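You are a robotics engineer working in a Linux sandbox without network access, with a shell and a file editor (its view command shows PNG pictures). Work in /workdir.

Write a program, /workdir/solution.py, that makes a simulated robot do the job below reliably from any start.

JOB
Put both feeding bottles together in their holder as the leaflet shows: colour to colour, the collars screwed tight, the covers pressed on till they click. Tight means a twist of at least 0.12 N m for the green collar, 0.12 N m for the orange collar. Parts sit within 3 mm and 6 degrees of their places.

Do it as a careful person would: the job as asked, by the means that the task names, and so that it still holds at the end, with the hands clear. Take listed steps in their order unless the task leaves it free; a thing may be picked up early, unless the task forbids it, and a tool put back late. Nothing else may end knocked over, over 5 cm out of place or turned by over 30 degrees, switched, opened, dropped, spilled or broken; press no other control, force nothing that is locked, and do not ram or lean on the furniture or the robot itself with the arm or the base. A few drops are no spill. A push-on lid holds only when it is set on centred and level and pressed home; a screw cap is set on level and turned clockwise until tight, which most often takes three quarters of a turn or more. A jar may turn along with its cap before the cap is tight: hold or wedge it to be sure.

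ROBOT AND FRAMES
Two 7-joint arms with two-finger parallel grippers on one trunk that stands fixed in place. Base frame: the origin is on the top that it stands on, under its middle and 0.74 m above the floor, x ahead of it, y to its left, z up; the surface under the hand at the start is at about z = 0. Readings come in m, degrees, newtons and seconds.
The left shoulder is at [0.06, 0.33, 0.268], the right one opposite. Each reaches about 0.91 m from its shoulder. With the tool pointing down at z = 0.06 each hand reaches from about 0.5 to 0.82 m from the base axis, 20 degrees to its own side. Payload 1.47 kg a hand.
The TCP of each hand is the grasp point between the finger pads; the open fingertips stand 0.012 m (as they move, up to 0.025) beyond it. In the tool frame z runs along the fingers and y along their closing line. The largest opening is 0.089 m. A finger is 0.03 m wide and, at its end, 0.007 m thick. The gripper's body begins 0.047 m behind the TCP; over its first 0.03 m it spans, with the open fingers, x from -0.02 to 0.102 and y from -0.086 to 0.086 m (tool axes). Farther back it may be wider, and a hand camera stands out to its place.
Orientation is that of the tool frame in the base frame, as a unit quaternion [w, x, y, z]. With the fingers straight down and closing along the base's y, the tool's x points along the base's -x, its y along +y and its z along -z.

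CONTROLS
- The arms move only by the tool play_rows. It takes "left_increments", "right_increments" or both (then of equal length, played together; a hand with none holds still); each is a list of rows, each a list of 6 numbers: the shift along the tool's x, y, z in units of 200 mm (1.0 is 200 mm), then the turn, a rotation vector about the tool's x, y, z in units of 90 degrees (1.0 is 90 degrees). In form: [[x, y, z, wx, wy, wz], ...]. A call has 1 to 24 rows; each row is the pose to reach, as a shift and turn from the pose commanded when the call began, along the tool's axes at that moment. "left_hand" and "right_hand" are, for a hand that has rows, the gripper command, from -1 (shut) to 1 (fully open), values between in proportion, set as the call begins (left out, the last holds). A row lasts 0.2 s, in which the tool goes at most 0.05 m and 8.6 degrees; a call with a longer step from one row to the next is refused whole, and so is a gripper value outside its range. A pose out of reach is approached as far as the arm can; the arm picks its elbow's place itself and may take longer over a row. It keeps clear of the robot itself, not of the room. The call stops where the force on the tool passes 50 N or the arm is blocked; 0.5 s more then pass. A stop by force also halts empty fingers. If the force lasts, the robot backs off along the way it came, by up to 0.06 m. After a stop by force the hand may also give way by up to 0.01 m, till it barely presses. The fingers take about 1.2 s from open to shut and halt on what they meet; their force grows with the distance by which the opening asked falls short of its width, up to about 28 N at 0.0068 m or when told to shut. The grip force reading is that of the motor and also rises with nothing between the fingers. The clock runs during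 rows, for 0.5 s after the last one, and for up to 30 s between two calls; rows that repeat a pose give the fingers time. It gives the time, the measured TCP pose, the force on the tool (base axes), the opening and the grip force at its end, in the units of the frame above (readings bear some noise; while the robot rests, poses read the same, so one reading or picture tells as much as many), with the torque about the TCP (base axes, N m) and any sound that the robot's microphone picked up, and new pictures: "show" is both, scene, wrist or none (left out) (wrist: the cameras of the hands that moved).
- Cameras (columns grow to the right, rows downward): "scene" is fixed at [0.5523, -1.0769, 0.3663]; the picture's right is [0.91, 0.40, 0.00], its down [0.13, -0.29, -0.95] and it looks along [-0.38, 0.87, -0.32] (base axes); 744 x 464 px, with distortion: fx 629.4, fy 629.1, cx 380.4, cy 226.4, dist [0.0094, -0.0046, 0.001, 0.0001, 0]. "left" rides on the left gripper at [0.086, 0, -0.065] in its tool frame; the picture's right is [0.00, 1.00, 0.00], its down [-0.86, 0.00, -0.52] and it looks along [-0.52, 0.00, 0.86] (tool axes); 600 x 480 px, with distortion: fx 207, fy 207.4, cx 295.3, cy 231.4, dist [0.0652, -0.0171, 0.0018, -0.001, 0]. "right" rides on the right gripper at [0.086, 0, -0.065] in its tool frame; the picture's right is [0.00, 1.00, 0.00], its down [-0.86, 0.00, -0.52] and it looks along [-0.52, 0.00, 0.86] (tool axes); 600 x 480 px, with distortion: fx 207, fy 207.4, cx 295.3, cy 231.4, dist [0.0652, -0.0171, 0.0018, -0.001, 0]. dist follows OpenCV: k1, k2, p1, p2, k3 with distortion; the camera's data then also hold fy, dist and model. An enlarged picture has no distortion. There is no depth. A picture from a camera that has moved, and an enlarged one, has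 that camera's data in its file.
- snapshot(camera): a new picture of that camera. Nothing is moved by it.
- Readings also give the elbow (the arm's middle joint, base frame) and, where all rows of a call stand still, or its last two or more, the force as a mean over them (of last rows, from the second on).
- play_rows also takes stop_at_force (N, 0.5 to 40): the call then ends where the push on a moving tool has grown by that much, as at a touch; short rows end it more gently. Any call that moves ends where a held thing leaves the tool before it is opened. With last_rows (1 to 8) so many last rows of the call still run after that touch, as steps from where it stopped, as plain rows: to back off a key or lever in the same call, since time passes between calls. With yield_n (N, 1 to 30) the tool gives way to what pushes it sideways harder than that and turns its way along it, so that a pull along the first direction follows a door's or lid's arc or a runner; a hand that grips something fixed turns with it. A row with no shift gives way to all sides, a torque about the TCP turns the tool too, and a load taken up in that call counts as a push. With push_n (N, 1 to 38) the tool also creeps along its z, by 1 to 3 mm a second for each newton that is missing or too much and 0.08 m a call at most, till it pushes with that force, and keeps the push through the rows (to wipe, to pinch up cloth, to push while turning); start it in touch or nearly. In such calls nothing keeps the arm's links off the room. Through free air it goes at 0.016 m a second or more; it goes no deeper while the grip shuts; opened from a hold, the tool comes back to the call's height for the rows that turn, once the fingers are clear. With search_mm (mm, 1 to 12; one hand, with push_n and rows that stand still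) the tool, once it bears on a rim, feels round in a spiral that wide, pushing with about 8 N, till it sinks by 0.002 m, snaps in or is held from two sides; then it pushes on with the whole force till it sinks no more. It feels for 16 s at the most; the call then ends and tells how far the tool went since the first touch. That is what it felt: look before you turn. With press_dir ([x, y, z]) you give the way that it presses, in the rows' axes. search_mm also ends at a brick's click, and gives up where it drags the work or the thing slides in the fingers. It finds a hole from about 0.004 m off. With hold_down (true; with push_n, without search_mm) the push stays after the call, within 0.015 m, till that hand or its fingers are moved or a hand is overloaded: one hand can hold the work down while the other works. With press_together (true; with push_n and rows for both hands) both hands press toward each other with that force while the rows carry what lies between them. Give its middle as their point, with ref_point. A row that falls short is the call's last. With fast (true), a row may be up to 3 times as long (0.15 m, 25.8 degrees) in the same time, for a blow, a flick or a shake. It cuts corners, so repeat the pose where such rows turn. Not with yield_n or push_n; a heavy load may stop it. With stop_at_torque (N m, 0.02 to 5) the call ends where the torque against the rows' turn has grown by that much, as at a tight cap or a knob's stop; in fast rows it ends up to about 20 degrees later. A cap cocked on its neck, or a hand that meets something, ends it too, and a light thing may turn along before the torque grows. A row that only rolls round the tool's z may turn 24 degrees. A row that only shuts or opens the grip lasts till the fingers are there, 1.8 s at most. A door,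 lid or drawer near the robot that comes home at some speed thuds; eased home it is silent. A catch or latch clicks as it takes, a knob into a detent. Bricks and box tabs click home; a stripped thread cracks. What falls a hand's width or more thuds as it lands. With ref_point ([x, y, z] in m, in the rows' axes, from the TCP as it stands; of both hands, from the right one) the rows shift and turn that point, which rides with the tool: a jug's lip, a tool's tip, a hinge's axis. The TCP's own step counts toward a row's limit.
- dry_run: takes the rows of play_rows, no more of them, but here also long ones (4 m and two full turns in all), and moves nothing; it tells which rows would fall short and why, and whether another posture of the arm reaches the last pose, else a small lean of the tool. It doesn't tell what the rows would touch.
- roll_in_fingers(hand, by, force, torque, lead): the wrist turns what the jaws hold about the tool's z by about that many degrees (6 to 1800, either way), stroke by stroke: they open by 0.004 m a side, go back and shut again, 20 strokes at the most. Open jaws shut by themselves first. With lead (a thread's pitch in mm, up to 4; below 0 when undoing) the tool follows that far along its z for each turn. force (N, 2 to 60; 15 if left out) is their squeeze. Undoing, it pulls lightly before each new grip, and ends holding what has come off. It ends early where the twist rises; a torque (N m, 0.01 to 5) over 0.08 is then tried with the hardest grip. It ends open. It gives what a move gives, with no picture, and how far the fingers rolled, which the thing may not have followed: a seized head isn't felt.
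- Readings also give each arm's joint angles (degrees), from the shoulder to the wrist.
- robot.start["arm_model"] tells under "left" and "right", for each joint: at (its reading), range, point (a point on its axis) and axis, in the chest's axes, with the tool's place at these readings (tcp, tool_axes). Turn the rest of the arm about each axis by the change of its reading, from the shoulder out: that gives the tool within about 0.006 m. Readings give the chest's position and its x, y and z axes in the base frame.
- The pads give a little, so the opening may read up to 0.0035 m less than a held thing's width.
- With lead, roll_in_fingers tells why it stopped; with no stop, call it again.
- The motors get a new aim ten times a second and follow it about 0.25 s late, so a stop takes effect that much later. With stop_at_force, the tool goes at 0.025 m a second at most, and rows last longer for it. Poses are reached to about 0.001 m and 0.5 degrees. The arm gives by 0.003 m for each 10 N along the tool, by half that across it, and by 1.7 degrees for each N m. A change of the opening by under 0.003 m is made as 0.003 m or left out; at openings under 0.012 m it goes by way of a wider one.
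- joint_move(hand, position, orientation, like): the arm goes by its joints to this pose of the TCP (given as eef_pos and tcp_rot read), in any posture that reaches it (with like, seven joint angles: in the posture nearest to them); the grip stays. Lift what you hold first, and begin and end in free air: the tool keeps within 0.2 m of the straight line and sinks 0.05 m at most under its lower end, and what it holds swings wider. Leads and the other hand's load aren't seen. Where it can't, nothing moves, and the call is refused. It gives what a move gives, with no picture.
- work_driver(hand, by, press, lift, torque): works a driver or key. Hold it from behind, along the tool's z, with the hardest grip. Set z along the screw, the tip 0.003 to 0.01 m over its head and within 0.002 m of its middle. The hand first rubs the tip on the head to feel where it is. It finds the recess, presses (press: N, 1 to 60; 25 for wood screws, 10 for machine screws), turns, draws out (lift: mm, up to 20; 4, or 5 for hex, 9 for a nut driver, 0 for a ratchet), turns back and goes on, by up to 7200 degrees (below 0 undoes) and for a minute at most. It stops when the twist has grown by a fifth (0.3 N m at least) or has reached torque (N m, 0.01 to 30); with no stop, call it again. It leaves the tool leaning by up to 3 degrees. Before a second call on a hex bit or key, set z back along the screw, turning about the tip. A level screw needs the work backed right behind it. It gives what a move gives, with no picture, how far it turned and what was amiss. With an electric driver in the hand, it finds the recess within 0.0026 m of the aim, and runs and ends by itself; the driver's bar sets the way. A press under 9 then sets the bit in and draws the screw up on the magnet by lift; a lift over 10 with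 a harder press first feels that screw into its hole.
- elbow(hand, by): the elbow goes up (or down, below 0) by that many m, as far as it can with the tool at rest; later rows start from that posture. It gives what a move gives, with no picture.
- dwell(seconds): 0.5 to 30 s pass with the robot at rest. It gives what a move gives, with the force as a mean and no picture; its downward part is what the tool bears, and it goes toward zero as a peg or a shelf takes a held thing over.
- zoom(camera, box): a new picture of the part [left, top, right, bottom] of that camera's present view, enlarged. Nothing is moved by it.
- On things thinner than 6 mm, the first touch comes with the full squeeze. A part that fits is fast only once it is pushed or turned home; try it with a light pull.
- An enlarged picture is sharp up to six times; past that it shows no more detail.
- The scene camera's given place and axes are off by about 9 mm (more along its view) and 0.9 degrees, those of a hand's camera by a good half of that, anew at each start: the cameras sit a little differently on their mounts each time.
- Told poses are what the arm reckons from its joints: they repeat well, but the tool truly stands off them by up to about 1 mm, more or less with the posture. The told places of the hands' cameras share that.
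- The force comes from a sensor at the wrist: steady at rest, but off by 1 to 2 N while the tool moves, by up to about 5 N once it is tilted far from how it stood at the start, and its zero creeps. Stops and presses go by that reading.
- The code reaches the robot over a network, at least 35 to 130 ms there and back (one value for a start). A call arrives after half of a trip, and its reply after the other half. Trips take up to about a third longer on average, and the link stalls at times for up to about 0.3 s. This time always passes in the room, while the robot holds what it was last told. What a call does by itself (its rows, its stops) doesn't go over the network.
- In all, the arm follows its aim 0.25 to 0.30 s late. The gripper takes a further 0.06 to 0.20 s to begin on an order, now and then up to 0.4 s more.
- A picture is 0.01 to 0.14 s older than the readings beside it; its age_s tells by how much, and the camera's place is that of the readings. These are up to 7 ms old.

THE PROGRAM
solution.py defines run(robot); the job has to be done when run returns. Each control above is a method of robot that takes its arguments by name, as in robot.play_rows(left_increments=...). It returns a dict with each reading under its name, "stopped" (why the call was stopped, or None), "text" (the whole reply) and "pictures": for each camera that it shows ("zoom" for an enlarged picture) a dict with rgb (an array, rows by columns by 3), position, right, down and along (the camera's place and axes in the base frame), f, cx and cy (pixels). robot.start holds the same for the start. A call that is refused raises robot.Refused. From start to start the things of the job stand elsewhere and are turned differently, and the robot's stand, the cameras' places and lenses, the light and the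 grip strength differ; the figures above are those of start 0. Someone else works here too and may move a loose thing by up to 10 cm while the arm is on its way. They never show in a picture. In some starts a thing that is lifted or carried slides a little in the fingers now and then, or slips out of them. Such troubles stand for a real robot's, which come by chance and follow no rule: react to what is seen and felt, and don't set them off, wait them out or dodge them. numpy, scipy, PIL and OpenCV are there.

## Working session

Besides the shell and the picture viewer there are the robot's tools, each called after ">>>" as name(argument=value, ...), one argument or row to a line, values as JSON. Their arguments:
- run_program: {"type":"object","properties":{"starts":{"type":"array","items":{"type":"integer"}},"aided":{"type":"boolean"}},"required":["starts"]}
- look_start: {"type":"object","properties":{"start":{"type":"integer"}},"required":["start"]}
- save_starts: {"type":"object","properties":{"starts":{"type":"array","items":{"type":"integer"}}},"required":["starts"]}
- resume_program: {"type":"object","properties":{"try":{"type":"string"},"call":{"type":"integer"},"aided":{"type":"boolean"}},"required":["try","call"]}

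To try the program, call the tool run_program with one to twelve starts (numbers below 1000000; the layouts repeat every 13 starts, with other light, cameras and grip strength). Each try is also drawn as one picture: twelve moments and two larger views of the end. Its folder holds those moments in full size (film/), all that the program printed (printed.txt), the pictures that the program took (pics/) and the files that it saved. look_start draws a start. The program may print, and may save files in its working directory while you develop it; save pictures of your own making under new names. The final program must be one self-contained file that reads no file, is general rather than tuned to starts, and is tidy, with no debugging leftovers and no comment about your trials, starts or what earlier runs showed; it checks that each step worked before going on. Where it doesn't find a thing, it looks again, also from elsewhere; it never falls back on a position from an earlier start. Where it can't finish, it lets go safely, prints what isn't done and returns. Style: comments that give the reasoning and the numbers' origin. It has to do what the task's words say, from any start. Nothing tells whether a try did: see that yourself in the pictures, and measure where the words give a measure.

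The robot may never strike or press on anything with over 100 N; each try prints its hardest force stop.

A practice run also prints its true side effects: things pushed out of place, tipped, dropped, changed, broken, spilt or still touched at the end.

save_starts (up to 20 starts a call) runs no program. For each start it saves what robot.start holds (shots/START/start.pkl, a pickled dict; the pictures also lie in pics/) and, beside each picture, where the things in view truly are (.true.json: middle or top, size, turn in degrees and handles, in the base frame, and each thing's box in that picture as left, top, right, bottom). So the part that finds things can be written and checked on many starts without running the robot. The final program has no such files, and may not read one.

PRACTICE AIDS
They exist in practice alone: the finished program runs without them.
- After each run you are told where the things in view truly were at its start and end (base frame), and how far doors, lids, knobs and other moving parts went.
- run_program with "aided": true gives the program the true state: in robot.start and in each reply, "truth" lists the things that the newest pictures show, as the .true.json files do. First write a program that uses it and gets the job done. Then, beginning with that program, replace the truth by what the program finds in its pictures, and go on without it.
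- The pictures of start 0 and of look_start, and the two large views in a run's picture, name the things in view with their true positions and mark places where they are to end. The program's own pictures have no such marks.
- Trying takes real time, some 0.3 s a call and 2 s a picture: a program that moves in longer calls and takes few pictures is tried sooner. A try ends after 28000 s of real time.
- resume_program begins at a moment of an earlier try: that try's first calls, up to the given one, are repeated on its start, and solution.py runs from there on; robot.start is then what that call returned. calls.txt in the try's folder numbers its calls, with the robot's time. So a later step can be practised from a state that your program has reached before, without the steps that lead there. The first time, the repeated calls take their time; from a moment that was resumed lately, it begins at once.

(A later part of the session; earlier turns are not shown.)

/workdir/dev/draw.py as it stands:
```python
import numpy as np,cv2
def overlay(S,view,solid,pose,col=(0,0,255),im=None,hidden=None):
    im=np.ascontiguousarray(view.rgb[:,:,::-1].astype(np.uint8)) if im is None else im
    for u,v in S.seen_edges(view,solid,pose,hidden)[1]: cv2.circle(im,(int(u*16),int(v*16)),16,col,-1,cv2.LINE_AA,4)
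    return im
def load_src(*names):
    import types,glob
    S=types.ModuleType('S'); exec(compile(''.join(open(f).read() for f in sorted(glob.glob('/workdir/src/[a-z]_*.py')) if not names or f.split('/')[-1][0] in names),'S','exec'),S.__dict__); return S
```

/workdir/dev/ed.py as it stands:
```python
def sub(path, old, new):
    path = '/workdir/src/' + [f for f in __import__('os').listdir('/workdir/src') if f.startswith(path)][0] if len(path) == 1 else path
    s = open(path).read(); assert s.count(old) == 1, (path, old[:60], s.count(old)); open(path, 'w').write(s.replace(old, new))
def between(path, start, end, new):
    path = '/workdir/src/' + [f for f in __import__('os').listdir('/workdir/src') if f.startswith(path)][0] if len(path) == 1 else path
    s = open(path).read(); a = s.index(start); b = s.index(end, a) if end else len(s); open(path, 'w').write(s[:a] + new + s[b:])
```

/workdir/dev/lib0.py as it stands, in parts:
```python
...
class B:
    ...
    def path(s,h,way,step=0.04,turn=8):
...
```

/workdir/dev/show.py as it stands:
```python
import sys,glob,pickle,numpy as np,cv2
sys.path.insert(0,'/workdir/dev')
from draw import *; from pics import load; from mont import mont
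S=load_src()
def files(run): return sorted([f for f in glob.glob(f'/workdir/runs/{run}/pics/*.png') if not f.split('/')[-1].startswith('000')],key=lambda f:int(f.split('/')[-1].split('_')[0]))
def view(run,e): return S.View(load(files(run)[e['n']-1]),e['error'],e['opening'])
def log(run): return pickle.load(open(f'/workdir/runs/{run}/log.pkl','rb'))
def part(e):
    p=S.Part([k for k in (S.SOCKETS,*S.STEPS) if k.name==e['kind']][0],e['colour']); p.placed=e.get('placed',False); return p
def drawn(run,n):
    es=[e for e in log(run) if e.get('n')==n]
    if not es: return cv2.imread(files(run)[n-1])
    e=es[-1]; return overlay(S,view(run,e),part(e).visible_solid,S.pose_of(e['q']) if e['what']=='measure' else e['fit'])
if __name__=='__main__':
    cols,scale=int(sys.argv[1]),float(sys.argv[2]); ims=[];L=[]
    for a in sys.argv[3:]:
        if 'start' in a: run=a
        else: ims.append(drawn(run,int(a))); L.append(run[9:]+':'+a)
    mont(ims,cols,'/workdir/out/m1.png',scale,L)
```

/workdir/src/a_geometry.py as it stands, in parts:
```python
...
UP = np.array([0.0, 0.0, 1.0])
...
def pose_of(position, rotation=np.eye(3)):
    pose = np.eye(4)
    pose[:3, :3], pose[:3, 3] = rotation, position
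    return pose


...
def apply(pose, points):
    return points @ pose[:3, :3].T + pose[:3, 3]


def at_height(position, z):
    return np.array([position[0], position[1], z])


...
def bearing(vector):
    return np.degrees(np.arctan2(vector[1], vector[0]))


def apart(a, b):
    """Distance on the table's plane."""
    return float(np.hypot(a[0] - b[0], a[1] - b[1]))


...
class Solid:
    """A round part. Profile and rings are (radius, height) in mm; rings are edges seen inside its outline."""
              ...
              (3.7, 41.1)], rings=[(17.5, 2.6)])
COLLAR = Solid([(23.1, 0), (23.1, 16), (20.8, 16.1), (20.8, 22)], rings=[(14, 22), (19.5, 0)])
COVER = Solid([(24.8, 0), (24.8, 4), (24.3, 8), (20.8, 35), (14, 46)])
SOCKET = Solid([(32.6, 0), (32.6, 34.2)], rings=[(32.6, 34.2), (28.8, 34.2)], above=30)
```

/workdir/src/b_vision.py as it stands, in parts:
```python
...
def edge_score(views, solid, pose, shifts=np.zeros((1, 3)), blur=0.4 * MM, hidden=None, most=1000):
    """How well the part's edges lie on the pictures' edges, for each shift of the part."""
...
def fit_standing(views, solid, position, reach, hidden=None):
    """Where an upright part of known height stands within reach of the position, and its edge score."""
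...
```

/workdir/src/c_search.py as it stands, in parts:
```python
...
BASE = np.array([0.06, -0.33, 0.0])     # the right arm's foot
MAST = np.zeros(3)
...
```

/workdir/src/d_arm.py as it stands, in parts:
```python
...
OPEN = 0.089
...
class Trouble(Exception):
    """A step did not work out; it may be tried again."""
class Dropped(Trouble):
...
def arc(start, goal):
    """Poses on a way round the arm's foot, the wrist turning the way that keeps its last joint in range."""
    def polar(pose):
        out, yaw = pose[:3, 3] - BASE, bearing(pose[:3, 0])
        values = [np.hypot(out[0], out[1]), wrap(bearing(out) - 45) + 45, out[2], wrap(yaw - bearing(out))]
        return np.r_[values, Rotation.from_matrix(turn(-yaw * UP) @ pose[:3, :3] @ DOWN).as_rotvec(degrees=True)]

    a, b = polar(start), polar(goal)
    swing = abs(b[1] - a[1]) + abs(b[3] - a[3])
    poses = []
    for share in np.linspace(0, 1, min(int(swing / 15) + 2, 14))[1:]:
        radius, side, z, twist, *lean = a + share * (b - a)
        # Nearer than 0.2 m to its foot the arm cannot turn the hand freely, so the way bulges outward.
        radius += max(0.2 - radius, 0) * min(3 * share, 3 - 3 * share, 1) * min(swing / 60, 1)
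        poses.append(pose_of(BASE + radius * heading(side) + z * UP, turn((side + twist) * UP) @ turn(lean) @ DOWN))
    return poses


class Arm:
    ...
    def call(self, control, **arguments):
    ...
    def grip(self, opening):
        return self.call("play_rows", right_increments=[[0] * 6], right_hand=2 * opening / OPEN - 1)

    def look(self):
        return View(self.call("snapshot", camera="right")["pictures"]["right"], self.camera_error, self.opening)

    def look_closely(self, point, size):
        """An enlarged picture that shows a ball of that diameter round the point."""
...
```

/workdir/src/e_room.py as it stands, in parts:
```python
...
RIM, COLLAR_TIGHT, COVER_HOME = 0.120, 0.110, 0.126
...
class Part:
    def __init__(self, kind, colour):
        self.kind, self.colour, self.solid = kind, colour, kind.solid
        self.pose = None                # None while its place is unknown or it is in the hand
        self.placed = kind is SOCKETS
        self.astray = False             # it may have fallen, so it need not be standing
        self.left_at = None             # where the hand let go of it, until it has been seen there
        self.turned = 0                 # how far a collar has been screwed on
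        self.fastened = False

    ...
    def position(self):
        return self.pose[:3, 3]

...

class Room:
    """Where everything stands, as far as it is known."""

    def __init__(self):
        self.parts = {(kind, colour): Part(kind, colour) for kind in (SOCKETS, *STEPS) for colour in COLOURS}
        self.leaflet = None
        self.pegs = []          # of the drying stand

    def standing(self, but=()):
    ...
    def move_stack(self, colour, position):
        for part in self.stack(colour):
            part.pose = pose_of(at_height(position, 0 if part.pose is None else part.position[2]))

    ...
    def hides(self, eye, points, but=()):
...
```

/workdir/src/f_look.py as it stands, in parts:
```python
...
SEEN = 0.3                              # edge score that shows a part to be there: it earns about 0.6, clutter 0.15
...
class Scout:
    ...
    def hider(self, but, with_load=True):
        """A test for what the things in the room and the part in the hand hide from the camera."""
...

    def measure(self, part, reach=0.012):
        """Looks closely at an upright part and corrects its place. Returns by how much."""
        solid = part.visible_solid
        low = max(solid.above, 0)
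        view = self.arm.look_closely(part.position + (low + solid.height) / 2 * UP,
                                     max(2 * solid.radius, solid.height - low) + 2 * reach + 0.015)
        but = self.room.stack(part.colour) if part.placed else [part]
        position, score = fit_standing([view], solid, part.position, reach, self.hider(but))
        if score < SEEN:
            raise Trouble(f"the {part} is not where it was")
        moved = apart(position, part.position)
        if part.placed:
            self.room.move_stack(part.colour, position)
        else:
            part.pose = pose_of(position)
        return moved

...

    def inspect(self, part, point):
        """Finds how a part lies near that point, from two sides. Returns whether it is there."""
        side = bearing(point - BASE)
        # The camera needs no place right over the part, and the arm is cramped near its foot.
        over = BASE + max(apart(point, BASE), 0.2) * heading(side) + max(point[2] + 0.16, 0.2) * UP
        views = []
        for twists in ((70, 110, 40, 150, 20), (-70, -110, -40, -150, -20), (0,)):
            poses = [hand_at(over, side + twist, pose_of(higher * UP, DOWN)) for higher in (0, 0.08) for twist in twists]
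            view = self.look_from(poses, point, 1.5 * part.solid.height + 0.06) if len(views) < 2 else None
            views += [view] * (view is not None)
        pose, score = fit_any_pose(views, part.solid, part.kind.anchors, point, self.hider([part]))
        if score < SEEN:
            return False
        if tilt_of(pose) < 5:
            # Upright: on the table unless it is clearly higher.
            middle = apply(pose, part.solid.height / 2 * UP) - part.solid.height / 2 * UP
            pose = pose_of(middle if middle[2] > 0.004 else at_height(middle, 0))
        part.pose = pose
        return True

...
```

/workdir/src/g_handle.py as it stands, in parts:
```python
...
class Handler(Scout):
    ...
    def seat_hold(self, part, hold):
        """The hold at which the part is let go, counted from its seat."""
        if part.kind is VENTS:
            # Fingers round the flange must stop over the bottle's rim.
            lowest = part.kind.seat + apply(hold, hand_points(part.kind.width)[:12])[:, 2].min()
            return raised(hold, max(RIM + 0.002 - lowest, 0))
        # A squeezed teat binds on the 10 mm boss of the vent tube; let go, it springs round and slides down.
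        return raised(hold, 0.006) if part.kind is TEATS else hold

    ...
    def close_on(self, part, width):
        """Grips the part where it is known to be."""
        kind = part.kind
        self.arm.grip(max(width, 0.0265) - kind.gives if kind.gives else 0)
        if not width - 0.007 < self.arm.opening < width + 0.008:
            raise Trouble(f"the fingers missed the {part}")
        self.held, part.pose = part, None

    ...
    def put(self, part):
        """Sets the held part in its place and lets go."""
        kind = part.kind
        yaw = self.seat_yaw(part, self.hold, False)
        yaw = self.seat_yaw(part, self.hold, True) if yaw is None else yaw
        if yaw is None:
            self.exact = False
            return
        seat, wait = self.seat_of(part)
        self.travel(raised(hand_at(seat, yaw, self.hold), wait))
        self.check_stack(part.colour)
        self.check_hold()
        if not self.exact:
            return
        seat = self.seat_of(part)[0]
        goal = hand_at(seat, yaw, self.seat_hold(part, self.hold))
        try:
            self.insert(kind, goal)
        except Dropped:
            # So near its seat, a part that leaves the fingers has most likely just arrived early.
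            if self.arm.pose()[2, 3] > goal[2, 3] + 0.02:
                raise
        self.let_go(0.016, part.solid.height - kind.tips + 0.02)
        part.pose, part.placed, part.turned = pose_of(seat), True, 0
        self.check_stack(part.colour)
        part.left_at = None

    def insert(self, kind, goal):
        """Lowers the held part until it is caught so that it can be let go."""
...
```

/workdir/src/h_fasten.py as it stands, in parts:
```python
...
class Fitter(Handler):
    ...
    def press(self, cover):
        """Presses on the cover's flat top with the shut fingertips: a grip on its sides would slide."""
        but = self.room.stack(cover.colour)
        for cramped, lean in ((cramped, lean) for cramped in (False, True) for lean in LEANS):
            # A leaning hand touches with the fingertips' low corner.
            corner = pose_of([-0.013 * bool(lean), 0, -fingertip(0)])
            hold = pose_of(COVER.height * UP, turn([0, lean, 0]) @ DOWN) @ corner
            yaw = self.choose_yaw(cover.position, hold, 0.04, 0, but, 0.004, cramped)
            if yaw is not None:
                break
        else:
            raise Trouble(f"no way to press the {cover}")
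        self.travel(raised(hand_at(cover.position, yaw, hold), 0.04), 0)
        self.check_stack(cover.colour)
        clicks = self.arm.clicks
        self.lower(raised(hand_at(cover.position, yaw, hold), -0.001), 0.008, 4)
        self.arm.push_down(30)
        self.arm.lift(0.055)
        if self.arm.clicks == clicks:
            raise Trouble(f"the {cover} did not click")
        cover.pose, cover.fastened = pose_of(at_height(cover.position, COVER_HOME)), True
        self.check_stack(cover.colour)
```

```bash
cd /workdir; grep -h "measure.*cover" runs/025_*/log.txt | cut -c1-150; grep -h "measure.*collar" runs/025_start4[0-2]/log.txt | cut -c1-150; python3 dev/shape.py cover '025_*'; python3 dev/shape.py collar '025_*'
```

```text
  measure green cover pic64 moved=[ 1.2 -1.4] score=0.67 err=[-0.9  0.2  0. ] tilt=0
  measure green cover pic65 moved=[ 7.2 -4.7] score=0.08 err=[12.3 52.5  0. ] tilt=0
  measure green cover pic71 moved=[ 0.6 -1.8] score=0.64 err=[-0.9 -0.   0. ] tilt=0
  measure green cover pic72 moved=[-0.3 -0.7] score=0.52 err=[-1.2 -0.7  0. ] tilt=0
  measure green cover pic76 moved=[1.1 0.2] score=0.47 err=[0.4 0.4 1. ] tilt=0
  measure green cover pic77 moved=[-0.7 -0.1] score=0.45 err=[-0.3  0.3  1. ] tilt=0
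  measure green cover pic78 moved=[4. 1.] score=0.36 err=[2.7 1.3 0. ] tilt=0
  measure orange cover pic90 moved=[-0.5 -0.3] score=0.71 err=[-1.9  1.1  0. ] tilt=0
  measure orange cover pic91 moved=[-0.5  0.1] score=0.64 err=[-2.3  1.2  0. ] tilt=0
  measure orange cover pic95 moved=[0.4 0.1] score=0.55 err=[-0.4  0.6  1. ] tilt=0
  measure orange cover pic96 moved=[-0.1  0. ] score=0.55 err=[-0.5  0.7  1. ] tilt=0
  measure orange cover pic97 moved=[ 1.2 -0. ] score=0.53 err=[-1.2  0.6  0. ] tilt=0
  measure green cover pic80 moved=[ 0.4 -1.1] score=0.57 err=[-1.1 -0.7  0. ] tilt=0
  measure green cover pic81 moved=[ 0.1 -0.8] score=0.49 err=[-1.  -1.5  0. ] tilt=0
  measure green cover pic85 moved=[1.3 0.2] score=0.47 err=[-0.4  0.3  1. ] tilt=0
  measure green cover pic86 moved=[-0.2  0. ] score=0.46 err=[-0.6  0.4  1. ] tilt=0
  measure green cover pic87 moved=[-1.9 -0.7] score=0.43 err=[-2.5 -0.4  0. ] tilt=0
  measure orange cover pic88 moved=[-0.2  0.6] score=0.70 err=[-0.7  1.4  0. ] tilt=0
  measure orange cover pic89 moved=[-0.8  0.3] score=0.64 err=[-1.5  1.7  0. ] tilt=0
  measure orange cover pic93 moved=[ 1.1 -0.4] score=0.55 err=[0.6 0.6 1. ] tilt=0
  measure orange cover pic94 moved=[-0.5  0.2] score=0.53 err=[0.  0.8 1. ] tilt=0
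  measure orange cover pic95 moved=[ 0.3 -0.5] score=0.54 err=[-0.7  0.3  0. ] tilt=0
  measure green cover pic64 moved=[ 1.6 -1. ] score=0.62 err=[ 1.  -0.3  0. ] tilt=0
  measure green cover pic65 moved=[-0.6 -1. ] score=0.49 err=[ 0.4 -1.3  0. ] tilt=0
  measure green cover pic69 moved=[2.2 1. ] score=0.47 err=[2.4 1.  1. ] tilt=0
  measure green cover pic70 moved=[-0.7 -0.3] score=0.47 err=[1.8 0.7 1. ] tilt=0
  measure green cover pic71 moved=[ 0.1 -0.5] score=0.47 err=[0.9 0.2 0. ] tilt=0
  measure orange cover pic72 moved=[-0.3 -0.7] score=0.71 err=[ 1.4 -0.1  0. ] tilt=0
  measure orange cover pic73 moved=[-0.6  0.2] score=0.59 err=[0.8 0.1 0. ] tilt=0
  measure orange cover pic77 moved=[1.1 0.2] score=0.50 err=[1.5 0.6 1. ] tilt=0
  measure orange cover pic78 moved=[-0.3 -0.1] score=0.52 err=[1.2 0.4 1. ] tilt=0
  measure orange cover pic79 moved=[ 0.2 -0.6] score=0.53 err=[ 1.5 -0.2  0. ] tilt=0
  measure green cover pic64 moved=[ 1.5 -1.4] score=0.65 err=[ 0.2 -1.5  0. ] tilt=0
  measure green cover pic65 moved=[-0.4 -0.9] score=0.50 err=[-0.2 -2.4  0. ] tilt=0
  measure green cover pic69 moved=[ 0.3 -0. ] score=0.46 err=[ 0.4 -0.9  1. ] tilt=0
  measure green cover pic70 moved=[0.3 0. ] score=0.42 err=[ 0.7 -0.9  1. ] tilt=0
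  measure green cover pic71 moved=[ 0.1 -0.2] score=0.41 err=[-0.2 -1.   0. ] tilt=0
  measure orange cover pic72 moved=[-0.5 -0. ] score=0.70 err=[-1.  -1.5  0. ] tilt=0
  measure orange cover pic73 moved=[-0.7  0.7] score=0.59 err=[-1.7 -0.8  0. ] tilt=0
  measure orange cover pic77 moved=[ 0.4 -0.3] score=0.54 err=[ 0.1 -1.4  1. ] tilt=0
  measure orange cover pic78 moved=[-2.5  0.3] score=0.48 err=[-2.4 -1.   1. ] tilt=0
  measure orange cover pic80 moved=[ 0.4 -0.4] score=0.53 err=[-1.1 -0.5  0. ] tilt=0
  measure green cover pic70 moved=[2.2 1. ] score=0.50 err=[ 0.5 -0.4  0. ] tilt=0
  measure green cover pic71 moved=[-0.9 -0.7] score=0.46 err=[-0.4 -1.   0. ] tilt=0
  measure green cover pic75 moved=[-0.1  1.1] score=0.46 err=[0.1 0.9 1. ] tilt=0
  measure green cover pic76 moved=[ 0.  -0.7] score=0.47 err=[0.1 0.3 1. ] tilt=0
  measure green cover pic77 moved=[0.1 0.8] score=0.48 err=[0.2 0.  0. ] tilt=0
  measure orange cover pic78 moved=[-1.2 -1. ] score=0.71 err=[-0.2 -1.1  0. ] tilt=0
  measure orange cover pic79 moved=[-0.1  0.3] score=0.58 err=[-0.2 -0.7  0. ] tilt=0
  measure orange cover pic83 moved=[0.6 0.5] score=0.53 err=[1.1 0.  1. ] tilt=0
  measure orange cover pic84 moved=[0. 0.] score=0.52 err=[1.1 0.1 1. ] tilt=0
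  measure orange cover pic85 moved=[ 0.5 -0.1] score=0.53 err=[ 0.6 -0.1  0. ] tilt=0
  measure green collar pic48 moved=[0.8 0.1] score=0.64 err=[-0.8  0.1  0. ] tilt=0
  measure green collar pic49 moved=[-0.2 -0.3] score=0.61 err=[-1.1 -0.2  0. ] tilt=0
  measure green collar pic53 moved=[-0.  -0.2] score=0.56 err=[-1.2  0.7 -1. ] tilt=0
  measure green collar pic54 moved=[ 0.4 -0.4] score=0.55 err=[-0.8  0.3 -1. ] tilt=0
  measure green collar pic55 moved=[0.1 0.5] score=0.52 err=[-0.7  0.8  0. ] tilt=0
  measure orange collar pic56 moved=[-0.8  0. ] score=0.73 err=[-1.3  0.5  0. ] tilt=0
  measure orange collar pic57 moved=[-0.1  0.1] score=0.71 err=[-1.4  0.6  0. ] tilt=0
  measure orange collar pic61 moved=[0.  0.6] score=0.58 err=[-1.3  1.  -1. ] tilt=0
  measure orange collar pic62 moved=[ 0.5 -0.5] score=0.56 err=[-0.7  0.5 -1. ] tilt=0
  measure orange collar pic63 moved=[ 0.  -0.7] score=0.53 err=[-0.7  0.8  0. ] tilt=0
  measure green collar pic74 moved=[-0.   0.3] score=0.51 err=[-0.7  0.2  0. ] tilt=0
  measure orange collar pic93 moved=[-0.1 -0.2] score=0.59 err=[-0.8  0.5  0. ] tilt=0
  measure green collar pic64 moved=[ 0.5 -0.5] score=0.68 err=[-0.2  0.7  0. ] tilt=0
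  measure green collar pic65 moved=[0.1 0. ] score=0.66 err=[-0.1  0.8  0. ] tilt=0
  measure green collar pic69 moved=[-0.7 -0.7] score=0.54 err=[-1.2 -0.1 -1. ] tilt=0
  measure green collar pic70 moved=[ 0.8 -0.4] score=0.56 err=[-0.5 -0.5 -1. ] tilt=0
  measure green collar pic71 moved=[0.3 0.9] score=0.51 err=[-1.2  0.4  0. ] tilt=0
  measure orange collar pic72 moved=[-0.4  0.5] score=0.73 err=[-0.4  1.   0. ] tilt=0
  measure orange collar pic73 moved=[ 0.1 -0. ] score=0.70 err=[-0.2  1.   0. ] tilt=0
  measure orange collar pic77 moved=[-0.   0.6] score=0.61 err=[-1.2  0.8 -1. ] tilt=0
  measure orange collar pic78 moved=[ 0.1 -0.6] score=0.59 err=[-1.1  0.2 -1. ] tilt=0
  measure orange collar pic79 moved=[0.3 0.9] score=0.55 err=[-0.8  1.   0. ] tilt=0
  measure green collar pic83 moved=[ 0.6 -0.2] score=0.59 err=[-0.6  0.1  0. ] tilt=0
  measure orange collar pic91 moved=[ 0.3 -0.1] score=0.63 err=[-0.5  1.   0. ] tilt=0
  measure green collar pic48 moved=[ 0.5 -0.3] score=0.66 err=[0.7 0.6 0. ] tilt=0
  measure green collar pic49 moved=[-0.1 -0.2] score=0.63 err=[0.6 0.4 0. ] tilt=0
  measure green collar pic53 moved=[0.4 0.4] score=0.55 err=[-0.1  0.3 -1. ] tilt=0
  measure green collar pic54 moved=[ 0.6 -0.6] score=0.55 err=[ 0.4 -0.3 -1. ] tilt=0
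  measure green collar pic55 moved=[0.2 2.4] score=0.52 err=[0.6 0.1 0. ] tilt=0
  measure orange collar pic56 moved=[-0.4 -0.5] score=0.73 err=[ 1.8 -0.5  0. ] tilt=0
  measure orange collar pic57 moved=[-0.3 -0.1] score=0.70 err=[ 1.5 -0.6  0. ] tilt=0
  measure orange collar pic61 moved=[0.2 0.2] score=0.57 err=[ 0.6 -0.  -1. ] tilt=0
  measure orange collar pic62 moved=[-0.  -0.8] score=0.60 err=[ 0.6 -0.8 -1. ] tilt=0
  measure orange collar pic63 moved=[0.8 1. ] score=0.54 err=[1.4 0.2 0. ] tilt=0
  measure green collar pic67 moved=[ 0.7 -0.1] score=0.54 err=[ 1.3 -0.   0. ] tilt=0
  measure orange collar pic75 moved=[0.1 0.2] score=0.58 err=[1.4 0.4 0. ] tilt=0
51 views
rest 0.09112010184914619 0.20877502201552947
[(24.7, 0.0), (24.6, 4.2), (24.6, 10.5), (21.0, 33.9), (13.9, 45.1)] []
60 views
rest 0.08789518922395555 0.21458278353168744
[(23.5, 0.0), (23.5, 14.5), (20.9, 16.1), (20.9, 21.0)] [(14.2, 21.6), (19.5, 0.0)]
```

```bash
cd /workdir; grep -n "dry:" runs/025_start40/log.txt | head -8 | cut -c1-220; grep -n -A30 "no way to take" runs/025_start40/log.txt | grep -v "dry:" | cut -c1-170 | head -50; python3 dev/show.py 3 0.8 025_start40 76 77 78 79 71 72
```

```text
20:    #32 dry: : row 13, 14, 15 (row 13: the arm would meet the robot's body; short by 0.013 m and 131.0 degrees; another posture of th
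21:    #33 dry: : row 12, 13, 14, 15 (row 12: the arm would meet the robot's body; short by 0.012 m and 120.0 degrees; another posture o
22:    #35 dry: : row 13, 14, 15 (row 13: the arm would meet the robot's body; short by 0.013 m and 132.0 degrees; another posture of th
23:    #36 dry: : row 12, 13, 14, 15 (row 12: the arm would meet the robot's body; short by 0.012 m and 125.0 degrees; another posture o
24:    #38 dry: : row 13, 14, 15 (row 13: the arm would meet the robot's body; short by 0.013 m and 134.0 degrees; another posture of th
25:    #39 dry: : row 12, 13, 14, 15 (row 12: the arm would meet the robot's body; short by 0.013 m and 127.0 degrees; another posture o
26:    #41 dry: : row 13, 14, 15 (row 13: the arm would meet the robot's body; short by 0.013 m and 135.0 degrees; another posture of th
27:    #42 dry: : row 12, 13, 14, 15 (row 12: the arm would meet the robot's body; short by 0.013 m and 129.0 degrees; another posture o
426:  TROUBLE no way to take the orange cover
427-    #453 t=404.2 [1, 0.99] p=[ -67.9 -176.5  219.7] tw=0 ln=0.0 F=[0.3, 0.0, 0.2] T=-0.01 w=88.4 g=0.0  
428-look_round  #453
429-    #454 t=405.4 [3] p=[ -68.6 -175.7  340.3] tw=0 ln=0.2 F=[0.2, -0.2, -0.1] T=-0.01 w=88.4 g=0.1  
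430-    #455 t=408.8 [] p=[ 386.  -481.1  360.4] tw=-0 ln=0.2 F=[0.2, -0.1, 0.1] T=-0.01 w=88.4 g=0.0  
431-    #456 t=410.0 [3, 1.0] p=[ 392.  -562.7  299.1] tw=-0 ln=0.3 F=[0.3, -0.1, 0.4] T=0.0 w=88.4 g=0.0  
432-    #458 t=412.9 [7, 1.0] p=[ 384.  -302.2  299.8] tw=0 ln=0.1 F=[0.3, 0.0, 0.2] T=-0.01 w=88.4 g=0.0  
433-    #460 t=415.1 [7, 1.0] p=[ 273.5 -114.8  300.1] tw=-0 ln=0.3 F=[0.5, -0.1, 0.2] T=-0.01 w=88.4 g=0.0  
434-    #462 t=416.7 [4, 1.0] p=[104.3 -88.7 239.7] tw=0 ln=0.1 F=[0.3, 0.2, 0.3] T=-0.01 w=88.4 g=0.1  
435-    #464 t=417.9 [4, 1.0] p=[   2.1 -105.4  227.8] tw=-0 ln=0.6 F=[0.6, 0.0, 0.2] T=0.0 w=88.4 g=0.1 ["right hand out of reach, approached as far as the arm can: row 
436-  found ['socg [200, -280]', 'soco [293, -338]', 'covo [533, -491]'] missing ['green cover']
437-pick_standing orange cover #465
438-    #468 t=424.8 [18, 0.56] p=[ 533.7 -488.1  147.2] tw=-0 ln=0.8 F=[0.1, -0.1, 0.1] T=0.0 w=69.7 g=0.0  
439-  measure orange cover pic90 moved=[-0.5 -0.3] score=0.71 err=[-1.9  1.1  0. ] tilt=0
440-    #470 t=427.2 [4] p=[ 531.8 -492.2   78.8] tw=0 ln=0.1 F=[0.0, 0.0, 0.3] T=-0.01 w=69.7 g=0.0  
441-    #471 t=430.0 [11, 6] p=[ 532.8 -490.5   26.7] tw=0 ln=0.1 F=[0.2, 0.1, 0.5] T=0.0 w=69.7 g=0.0  
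442-  measure orange cover pic91 moved=[-0.5  0.1] score=0.64 err=[-2.3  1.2  0. ] tilt=0
443-    #473 t=431.6 [1, 0.02] p=[ 532.9 -490.8   27.2] tw=0 ln=0.3 F=[0.1, -0.1, 1.0] T=-0.01 w=46.8 g=2.9  
444-put orange cover #474
445-    #476 t=436.1 [14] p=[ 294.4 -337.5  221.6] tw=-0 ln=0.3 F=[0.2, 0.0, 0.2] T=-0.01 w=46.8 g=3.5  
446-  measure orange collar pic93 moved=[-0.1 -0.2] score=0.59 err=[-0.8  0.5  0. ] tilt=0
447-  hold pic94 slide=0.0 s=0.69 free=[-0.1 -0.  -0.1] [-0.1 -0.2 -0. ] s=0.70 exact=True  true-mine middle (tool) [ 0.9 -0.5 -0.6] tilt 0
448-    #479 t=437.7 [3] p=[ 292.9 -338.9  169.1] tw=0 ln=0.4 F=[0.2, 0.1, 0.3] T=-0.01 w=48.1 g=6.0  
449-    #480 t=438.9 [3, 5] p=[ 294.3 -338.3  154.5] tw=-0 ln=0.3 F=[0.1, 0.0, 0.4] T=0.0 w=48.4 g=9.5  
450-    #481 t=440.9 [1, 0.45] p=[ 294.3 -338.3  154.5] tw=-0 ln=0.3 F=[0.2, 0.1, 0.3] T=0.0 w=64.0 g=0.1  
451-    #482 t=442.1 [3] p=[ 293.2 -338.5  217.3] tw=-0 ln=0.2 F=[0.2, 0.0, 0.1] T=-0.01 w=64.0 g=0.1  
452-  measure orange cover pic95 moved=[0.4 0.1] score=0.55 err=[-0.4  0.6  1. ] tilt=0
453-press orange cover #483
454-    #485 t=444.0 [2, -1.0] p=[ 293.3 -338.   238.2] tw=0 ln=0.2 F=[0.2, 0.1, 0.0] T=-0.01 w=0.0 g=22.1  
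455-  measure orange cover pic96 moved=[-0.1  0. ] score=0.55 err=[-0.5  0.7  1. ] tilt=0
456-    #487 t=445.1 [2] p=[ 293.9 -338.6  204.9] tw=-0 ln=0.2 F=[0.3, 0.2, 0.2] T=0.01 w=0.0 g=23.0  
```

View /workdir/out/m1.png

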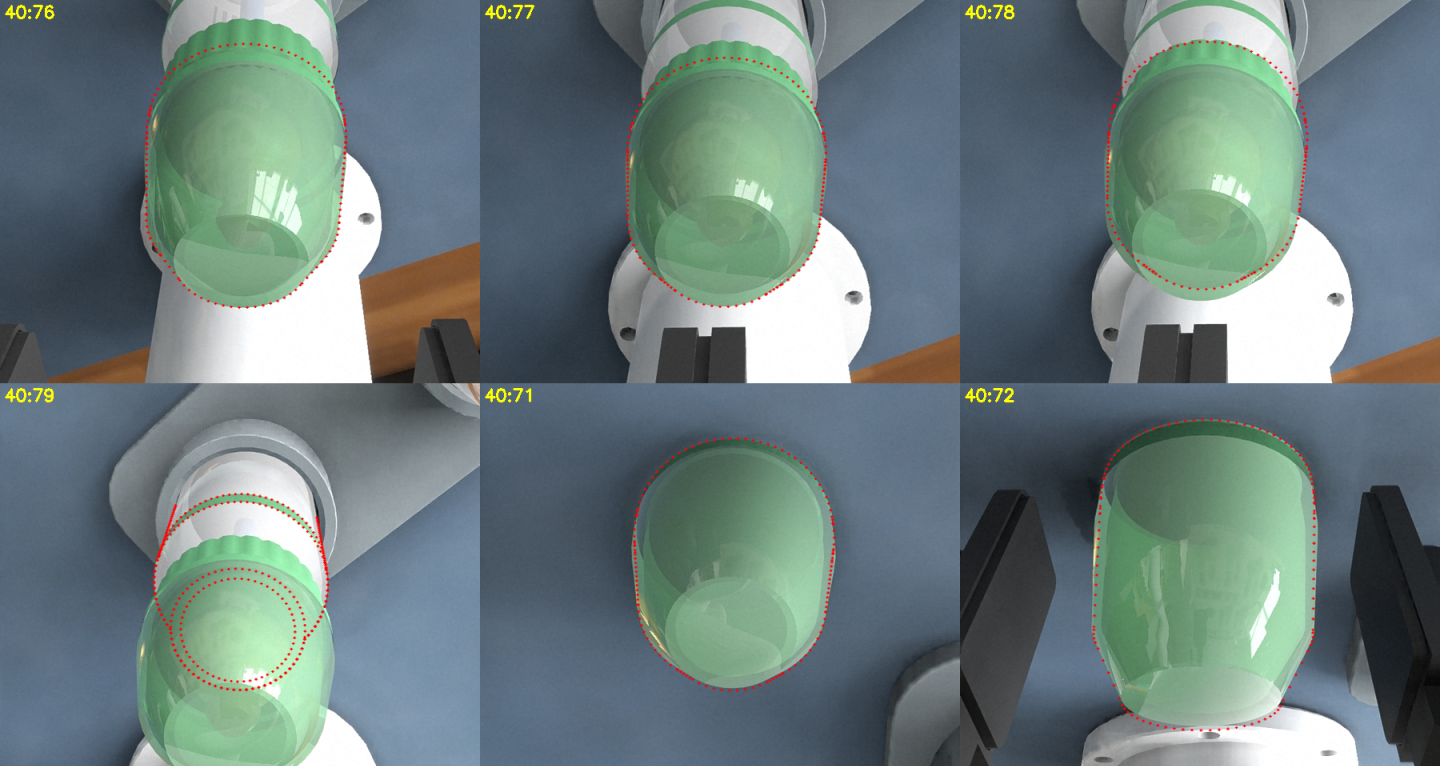

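```bash
cd /workdir; sed -n 270,426p runs/025_start40/log.txt | grep "dry:" | cut -c1-200 | sed -e 's/#[0-9]*//' | cut -c1-120 | sort | uniq -c | sort -rn | head -8; grep -A1 -h "measure teat" runs/025_*/log.txt | grep "\[1, -0" | grep -o "w=.*" | sort | uniq -c | head -30;  grep -A1 -h "measure.*cover" runs/025_*/log.txt | grep "\[1, 0.0" | grep -o "w=.*" | sort | uniq -c; head -c 1500 runs/025_start40/calls.txt; grep -n "dry" runs/025_start40/calls.txt | sed -n 60,62p | cut -c1-600
```

```text
     36      dry: : row 2, 3, 4, 5, 6, 7, 8, 9, 10, 11, 12, 13, 14, 15 (row 2: the arm would meet the robot's body; short by 0.0
     15      dry: : row 2, 3, 4, 5, 6, 7, 8, 9, 10, 11, 12, 13, 14 (row 2: the arm would meet the robot's body; short by 0.037 m
     12      dry: : row 2, 3, 4, 5, 6, 7, 8, 9, 10, 11, 12, 13 (row 2: the arm would meet the robot's body; short by 0.05 m and 
      9      dry: : row 2, 3, 4, 5, 6, 7, 8, 9, 10, 11, 12, 13, 14 (row 2: the arm would meet the robot's body; short by 0.051 m
      6      dry: : row 2, 3, 4, 5, 6, 7, 8, 9, 10, 11, 12, 13, 14, 15, 16 (row 2: the arm would meet the robot's body; short by
      6      dry: : row 2, 3, 4, 5, 6, 7, 8, 9, 10, 11, 12, 13, 14 (row 2: the arm would meet the robot's body; short by 0.055 m
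      6      dry: : row 2, 3, 4, 5, 6, 7, 8, 9, 10, 11, 12, 13, 14 (row 2: the arm would meet the robot's body; short by 0.045 m
      6      dry: : row 2, 3, 4, 5, 6, 7, 8, 9, 10, 11, 12, 13 (row 2: the arm would meet the robot's body; short by 0.055 m and
      1 w=-0 ln=0.0 F=[0.2, 0.1, 0.1] T=-0.01 w=24.0 g=3.5  
      1 w=-0 ln=0.1 F=[-0.1, -0.3, -0.1] T=-0.01 w=24.1 g=2.4  
      1 w=-0 ln=0.5 F=[0.1, 0.2, -0.1] T=0.01 w=23.5 g=2.8  
      1 w=-0 ln=4.5 F=[0.2, 0.3, -0.1] T=-0.01 w=24.0 g=2.7  
      1 w=-1 ln=15.1 F=[0.1, -0.1, -0.2] T=-0.02 w=24.0 g=3.2  
      1 w=0 ln=0.2 F=[0.0, -0.1, 0.1] T=0.0 w=23.7 g=4.3  
      1 w=0 ln=0.3 F=[-0.4, -0.1, 0.0] T=0.0 w=23.5 g=3.3  
      1 w=0 ln=25.7 F=[-0.2, 0.1, -0.1] T=0.04 w=23.2 g=3.2  
      1 w=0 ln=26.1 F=[-0.2, -0.1, 0.4] T=-0.02 w=24.4 g=3.2  
      1 w=0 ln=5.1 F=[0.0, 0.0, -0.2] T=0.0 w=24.1 g=3.1  
      1 w=0 ln=9.8 F=[0.1, 0.3, -0.3] T=0.0 w=24.0 g=3.1  
      1 w=15 ln=15.0 F=[0.0, -0.1, 0.2] T=0.0 w=23.9 g=3.4  
      1 w=-0 ln=0.2 F=[0.0, 0.0, -0.2] T=0.01 w=47.3 g=3.8  
      1 w=-0 ln=0.4 F=[0.2, 0.1, 0.1] T=0.0 w=47.3 g=4.1  
      1 w=0 ln=0.2 F=[-1.5, 0.4, 2.2] T=0.0 w=46.5 g=7.2  
      1 w=0 ln=0.2 F=[0.0, 0.3, 0.6] T=0.0 w=46.9 g=3.6  
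      1 w=0 ln=0.3 F=[-0.4, -0.1, 0.5] T=-0.01 w=46.2 g=2.6  
      1 w=0 ln=0.3 F=[0.1, -0.1, 1.0] T=-0.01 w=46.8 g=2.9  
      1 w=0 ln=0.4 F=[-0.2, -0.3, 0.3] T=0.0 w=47.4 g=3.6  
      1 w=0 ln=10.0 F=[-0.2, -0.4, 2.8] T=-0.01 w=46.3 g=2.7  
      1 w=1 ln=0.5 F=[-0.1, 0.2, 0.1] T=0.01 w=47.3 g=3.3  
      1 w=15 ln=0.3 F=[-0.5, -0.1, -0.3] T=0.0 w=46.8 g=4.2  
1 2.6 s play_rows
2 3.6 s play_rows
3 7.2 s joint_move
4 8.2 s play_rows
5 8.3 s snapshot
6 10.3 s play_rows
7 10.4 s snapshot
8 11.9 s play_rows
9 12.0 s snapshot
10 13.4 s play_rows
11 13.5 s snapshot
12 15.0 s play_rows
13 15.1 s snapshot
14 22.1 s dry_run
15 26.1 s play_rows
16 26.2 s zoom
17 26.3 s dry_run
18 27.7 s play_rows
19 27.8 s zoom
20 27.9 s dry_run
21 30.7 s play_rows
22 30.8 s zoom
23 30.9 s dry_run
24 32.8 s play_rows
25 32.9 s zoom
26 33.0 s dry_run
27 36.5 s play_rows
28 36.6 s zoom
29 36.7 s dry_run
30 38.4 s play_rows
31 38.5 s zoom
32 45.9 s dry_run
33 46.0 s dry_run
34 46.1 s dry_run
35 46.3 s dry_run
36 46.4 s dry_run
37 46.5 s dry_run
38 46.6 s dry_run
39 46.7 s dry_run
40 46.8 s dry_run
41 47.0 s dry_run
42 47.1 s dry_run
43 47.2 s dry_run
44 47.3 s dry_run
45 50.5 s play_rows
46 50.6 s zoom
47 51.8 s play_rows
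48 55.2 s play_rows
49 55.3 s zoom
50 57.3 s play_rows
51 57.4 s zoom
52 57.5 s dry_run
53 61.8 s play_rows
54 61.9 s zoom
55 62.0 s zoom
56 63.7 s play_rows
57 66.2 s play_rows
58 67.5 s play_rows
59 69.0 s play_rows
60 69.1 s zoom
61 69.4 s dry_run
62 69.5 s dry_run
63 71.6 s play_rows
64 71.7 s zoom
65 72.8 s play_rows
66 76.2 s play_rows
67 76.3 s zoom
68 79.1 s play_rows
69 79.2 s zoom
70 79.4 s dry_run
71 82.2 s play_rows
72 82.3 s zoom
73 82.5 s zoom
74 84.2 s play_rows
75 86.8 s play_rows
76 88.0 s play_rows
77 89.5 s play_rows
78 89.5 s zoom
79 89.8 s dry_run
80 89.9 s dry_run
81 91.8 s play_rows
82 91.9 s zoom
83 93.0 s play_rows
84 313:313 386.1 s dry_run
314:314 386.2 s dry_run
315:315 386.3 s dry_run
```

```bash
cd /workdir; cat dev/draw.py; python3 - <<'E'
import sys; sys.path.insert(0,'dev')
from ed import *
sub('a', '''COLLAR = Solid([(23.1, 0), (23.1, 16), (20.8, 16.1), (20.8, 22)], rings=[(14, 22), (19.5, 0)])
COVER = Solid([(24.8, 0), (24.8, 4), (24.3, 8), (20.8, 35), (14, 46)])''',
'''COLLAR = Solid([(23.3, 0), (23.3, 15.5), (20.9, 16.1), (20.9, 21.7)], rings=[(14.1, 21.7), (19.5, 0)])
COVER = Solid([(24.7, 0), (24.6, 10.5), (21, 34.3), (14, 45.7)], rings=[(14, 45.7)])''')
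sub('e', '''class Room:''', '''class Pile:
    """Parts one on another, in a frame on the table under them; stands in for a Solid."""

    def __init__(self, parts):
        self.layers = [(part.visible_solid, part.position[2] * UP) for part in parts]

    def edges(self, eye):
        found = []
        for index, (solid, foot) in enumerate(self.layers):
            points, directions = solid.edges(eye - foot)
            points, free = points + foot, np.ones(len(points), bool)
            for upper, its_foot in self.layers[index + 1:]:
                free &= ~upper.hides(eye - its_foot, points - its_foot)
            found.append((points[free], directions[free]))
        return tuple(map(np.concatenate, zip(*found)))


class Room:''')
E
cat > dev/t3.py <<'E'
import sys,glob,numpy as np
sys.path.insert(0,'/workdir/dev')
from show import *
np.set_printoptions(precision=1,suppress=True,linewidth=200)
res={}
for run in [r.split('/')[-1] for r in sorted(glob.glob('/workdir/runs/025_*'))]:
    rows=[]
    for e in log(run):
        if e['what']!='measure' or not e['placed'] or e['kind'] in('socket',): continue
        v=view(run,e); parts=[]
        if e['opening']<0.052 and e['opening']>0.01 and e['kind']!='vent tube' and not (e['kind']=='teat' and e['opening']>0.04): continue
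        for k in S.STEPS:
            p=S.Part(k,e['colour']); p.placed=True; z=k.seat if k is not S.COLLARS else S.COLLAR_TIGHT
            if k.name==e['kind']: z=e['p0'][2]
            p.pose=S.pose_of([0,0,z]); parts.append(p)
            if k.name==e['kind']: break
        t=[t for t in e['truth'] if t['name'].endswith('bottle')]
        if not t: continue
        t=min(t,key=lambda t:S.apart(t['centre'],e['p0'])); tp=np.array(t['centre'][:2])
        q,s=S.fit_standing([v],S.Pile(parts),S.at_height(e['p0'],0),0.012)
        q1,s1=S.fit_standing([v],parts[-1].visible_solid,e['p0'],0.012)
        st=S.edge_score([v],parts[-1].visible_solid,S.pose_of(S.at_height(q,e['p0'][2])))[0]
        rows.append((e['kind'],e['n'],(q[:2]-tp)*1e3,s,st,(q1[:2]-tp)*1e3,s1))
    b=np.median([r[2] for r in rows],0)
    for r in rows: res.setdefault(r[0],[]).append((np.linalg.norm(r[2]-b),np.linalg.norm(r[5]-b),r[3],r[4],r[6]))
for k,a in res.items():
    a=np.array(a); print(k,len(a),'pile err med/max %.2f %.2f'%(np.median(a[:,0]),a[:,0].max()),'single %.2f %.2f'%(np.median(a[:,1]),a[:,1].max()),'scores min/med pile %.2f %.2f top@pile %.2f %.2f single %.2f %.2f'%tuple(f(a[:,i]) for i in (2,3,4) for f in (np.min,np.median)))
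E
python3 dev/t3.py
```

```text
import numpy as np,cv2
def overlay(S,view,solid,pose,col=(0,0,255),im=None,hidden=None):
    im=np.ascontiguousarray(view.rgb[:,:,::-1].astype(np.uint8)) if im is None else im
    for u,v in S.seen_edges(view,solid,pose,hidden)[1]: cv2.circle(im,(int(u*16),int(v*16)),16,col,-1,cv2.LINE_AA,4)
    return im
def load_src(*names):
    import types,glob
    S=types.ModuleType('S'); exec(compile(''.join(open(f).read() for f in sorted(glob.glob('/workdir/src/[a-z]_*.py')) if not names or f.split('/')[-1][0] in names),'S','exec'),S.__dict__); return S
bottle 14 pile err med/max 0.40 1.03 single 0.40 1.03 scores min/med pile 0.30 0.58 top@pile 0.31 0.58 single 0.31 0.58
vent tube 23 pile err med/max 0.48 1.11 single 0.55 1.15 scores min/med pile 0.50 0.66 top@pile 0.49 0.66 single 0.61 0.66
teat 21 pile err med/max 0.78 1.27 single 0.85 1.32 scores min/med pile 0.56 0.60 top@pile 0.53 0.67 single 0.55 0.68
collar 30 pile err med/max 0.36 1.07 single 0.60 1.29 scores min/med pile 0.43 0.59 top@pile 0.41 0.54 single 0.46 0.56
cover 28 pile err med/max 0.40 1.07 single 0.76 1.72 scores min/med pile 0.42 0.57 top@pile 0.31 0.51 single 0.46 0.52
```

```bash
cd /workdir; grep -B2 -A2 "DROP" runs/0[12]*/log.txt | grep -v "dry:" | cut -c1-200 | sed -e 's/^runs.//' -e 's/.log.txt//' | head -80
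```

```text
019_start40-  hold pic47 slide=-0.2 s=0.75 free=[-0.   0.1 -0. ] [ 0.1 -0.3 -0. ] s=0.74 exact=True  true-mine middle (tool) [0.7 0.9 0.7] tilt 0
019_start40-    #165 t=163.7 [3] p=[ 204.6 -271.5  164.5] tw=-3 ln=0.3 F=[0.1, -0.3, 0.2] T=-0.01 w=23.9 g=2.2 
019_start40:    #166 t=164.9 DROP at p=[ 205.4 -271.6  158.3] w=25.5 heard=None
019_start40-  TROUBLE the part slipped out of the fingers
019_start40-    #167 t=166.2 [1, 0.1] p=[ 205.4 -271.6  158.3] tw=-3 ln=0.5 F=[0.1, -0.3, 0.1] T=-0.01 w=49.1 g=0.1 
--
020_start42-  hold pic46 slide=0.0 s=0.80 free=[0.1 0.  0.2] [ 0.   0.5 -0. ] s=0.80 exact=True  true-mine middle (tool) [ 1.2 -0.2 -0.7] tilt 1
020_start42-    #151 t=148.8 [3] p=[ 264.7 -325.7  166.7] tw=-1 ln=0.6 F=[-0.2, 0.2, -0.2] T=0.0 w=23.5 g=2.4  
020_start42:    #152 t=149.9 DROP at p=[ 264.8 -326.8  158.7] w=24.1 heard=None
020_start42-  TROUBLE the part slipped out of the fingers
020_start42-    #153 t=151.1 [1, 0.1] p=[ 264.6 -326.8  158.7] tw=-0 ln=0.6 F=[0.1, 0.3, -0.4] T=0.01 w=48.7 g=0.1  
--
025_start41-    #122 t=131.3 [10, 6] p=[  56.8 -209.2   32.8] tw=-0 ln=26.0 F=[0.0, -0.3, -0.1] T=0.03 w=54.9 g=0.1  
025_start41-  measure teat of the green bottle pic37 moved=[ 0.2 -0.7] score=0.62 err=[-0.5 -1.2  0. ] tilt=0
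025_start41:    #124 t=133.5 DROP at p=[  56.7 -209.2   33.1] w=24.9 heard=None
025_start41-  TROUBLE the part slipped out of the fingers
025_start41-    #125 t=134.9 [1, 0.1] p=[  56.7 -209.3   33.1] tw=-0 ln=26.0 F=[0.1, -0.3, -0.2] T=0.03 w=48.7 g=0.0  
--
025_start41-    #143 t=156.3 [10, 6] p=[  56.2 -208.8   33.9] tw=-0 ln=26.0 F=[-0.3, -0.1, -0.1] T=0.05 w=54.9 g=0.0  
025_start41-  measure teat of the green bottle pic44 moved=[ 0.2 -0.5] score=0.61 err=[-0.7 -0.9  0. ] tilt=0
025_start41:    #145 t=158.8 DROP at p=[  56.3 -208.9   33.9] w=32.5 heard=None
025_start41-  TROUBLE the part slipped out of the fingers
025_start41-    #146 t=160.2 [1, 0.1] p=[  56.3 -208.9   33.8] tw=-0 ln=26.0 F=[-0.3, -0.2, -0.1] T=0.06 w=49.3 g=0.1  
--
025_start46-    #143 t=133.9 [1, -0.48] p=[ 110.6 -149.6   31.5] tw=0 ln=9.8 F=[0.1, 0.3, -0.3] T=0.0 w=24.0 g=3.1  
025_start46-put teat of the green bottle #144
025_start46:    #146 t=137.0 DROP at p=[ 187.3 -205.4  199.4] w=22.4 heard=None
025_start46-  TROUBLE the part slipped out of the fingers
025_start46-    #147 t=138.4 [1, 0.1] p=[ 187.3 -205.2  199.6] tw=-1 ln=9.7 F=[0.2, 0.1, -0.3] T=-0.01 w=48.4 g=0.0  
--
025_start46-    #231 t=250.6 [10, 6] p=[ 369.9 -441.7   29. ] tw=0 ln=0.1 F=[0.2, 0.4, 0.2] T=-0.01 w=55.2 g=0.0  
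025_start46-  measure teat of the orange bottle pic62 moved=[ 0.1 -0.5] score=0.76 err=[0.5 0.3 0. ] tilt=0
025_start46:    #233 t=253.1 DROP at p=[ 369.8 -441.7   28.9] w=32.4 heard=None
025_start46-  TROUBLE the part slipped out of the fingers
025_start46-    #234 t=254.6 [1, 0.1] p=[ 369.8 -441.7   28.8] tw=-0 ln=0.0 F=[0.2, 0.3, 0.1] T=-0.01 w=49.2 g=0.1  
--
025_start46-    #252 t=276.0 [10, 6] p=[ 370.8 -439.7   29.3] tw=-0 ln=0.4 F=[0.0, 0.3, 0.2] T=-0.01 w=54.8 g=0.0  
025_start46-  measure teat of the orange bottle pic69 moved=[-0.6 -0.3] score=0.76 err=[0.4 0.6 0. ] tilt=0
025_start46:    #254 t=278.1 DROP at p=[ 371.  -439.8   29.5] w=25.2 heard=None
025_start46-  TROUBLE the part slipped out of the fingers
025_start46-Traceback (most recent call last):
```

```bash
cd /workdir; python3 - <<'E'
import sys; sys.path.insert(0,'dev')
from ed import *
sub('d', '''        radius += max(0.2 - radius, 0) * min(3 * share, 3 - 3 * share, 1) * min(swing / 60, 1)
''', '''        radius += max(0.2 - radius, 0) * min(3 * share, 3 - 3 * share, 1) * min(swing / 60, 1)
        # Farther out than that, the camera would not get past the mast.
        if share < 1 and min(a[1], b[1]) < mast < max(a[1], b[1]):
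            radius = min(radius, 0.2 + 0.006 * max(abs(side - mast) - 15, 0))
''')
sub('d', '''    a, b = polar(start), polar(goal)
''', '''    a, b, mast = polar(start), polar(goal), bearing(MAST - BASE)
''')
sub('d', '''        return self.call("play_rows", right_increments=[[0] * 6], right_hand=2 * opening / OPEN - 1)
''', '''        for _ in range(4):
            try:
                return self.call("play_rows", right_increments=[[0] * 6], right_hand=2 * opening / OPEN - 1)
            except Dropped:
                pass    # a soft part that gives way under the pads stops the call just like one that slips out

    def holds(self):
        """Whether something is between the pads. At rest the motor is idle, unless they are shut on each other."""
        return self.state["right_grip_force"] > 1 and self.opening > 0.01
''')
sub('g', '''        if not width - 0.007 < self.arm.opening < width + 0.008:''', '''        if not (self.arm.holds() and width - 0.007 < self.arm.opening < width + 0.008):''')
between('f', '    def measure(self, part, reach=0.012):', '    def inspect(self, part, point):', '''    def look_at(self, part, reach):
        """An enlarged picture of an upright part, with room round it for it to be off by that reach."""
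        solid = part.visible_solid
        low = max(solid.above, 0)
        return self.arm.look_closely(part.position + (low + solid.height) / 2 * UP,
                                     max(2 * solid.radius, solid.height - low) + 2 * reach + 0.015)

    def measure(self, part, reach=0.012):
        """Looks closely at a part that stands by itself, and corrects its place."""
        position, score = fit_standing([self.look_at(part, reach)], part.solid, part.position, reach, self.hider([part]))
        if score < SEEN:
            raise Trouble(f"the {part} is not where it was")
        part.pose = pose_of(position)

    def check_stack(self, colour):
        """Looks closely at a stack, corrects its place and makes sure that the part on top sits right."""
        stack = self.room.stack(colour)
        top, hidden = stack[-1], self.hider(stack)
        views = [self.look_at(top, 0.012)]

        def locate(parts):
            # A bottle has play in its socket, so under one the socket does not count.
            position, score = fit_standing(views, Pile(parts[1:] or parts), at_height(top.position, 0), 0.012, hidden)
            if score > SEEN:
                self.room.move_stack(colour, position)
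            return score > SEEN

        if locate(stack):
            position, score = fit_standing(views, top.visible_solid, top.position, 0.002, hidden)
            if score > SEEN and apart(position, top.position) < 0.0025:
                top.doubted = False
                return
        if len(stack) == 1 or not locate(stack[:-1]):
            raise Trouble(f"the {top} is not where it was")
        # A part that has been seen to sit right is given up only on a second look.
        if top.doubted:
            top.left_at = apply(top.pose, top.kind.anchors[-1] * UP)
            top.pose, top.placed, top.fastened, top.astray = None, False, False, True
        top.doubted = True
        raise Trouble(f"the {top} does not sit right")

''')
sub('e', '''        self.turned = 0                 # how far a collar has been screwed on
''', '''        self.doubted = False            # it is set on, but has yet to be seen sitting right
        self.turned = 0                 # how far a collar has been screwed on
        self.clicked = False            # a cover has been heard to snap on
''')
sub('g', '''        part.pose, part.placed, part.turned = pose_of(seat), True, 0
''', '''        part.pose, part.placed, part.doubted, part.turned, part.clicked = pose_of(seat), True, True, 0, False
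''')
sub('h', '''        if self.arm.clicks == clicks:
            raise Trouble(f"the {cover} did not click")
        cover.pose, cover.fastened = pose_of(at_height(cover.position, COVER_HOME)), True
        self.check_stack(cover.colour)
''', '''        cover.clicked |= self.arm.clicks > clicks
        if not cover.clicked:
            raise Trouble(f"the {cover} did not click")
        cover.pose = pose_of(at_height(cover.position, COVER_HOME))
        self.check_stack(cover.colour)
        cover.fastened = True
''')
E
grep -n "left_at" src/*.py
```

```text
src/e_room.py:58:        self.left_at = None             # where the hand let go of it, until it has been seen there
src/f_look.py:248:            top.left_at = apply(top.pose, top.kind.anchors[-1] * UP)
src/g_handle.py:148:        part.left_at = None
src/g_handle.py:167:        part.left_at = apply(self.arm.pose() @ np.linalg.inv(self.hold), part.kind.anchors[-1] * UP)
src/i_run.py:28:        if part.left_at is not None:
src/i_run.py:29:            point, part.left_at = part.left_at, None
src/i_run.py:54:        if part.left_at is None:
```

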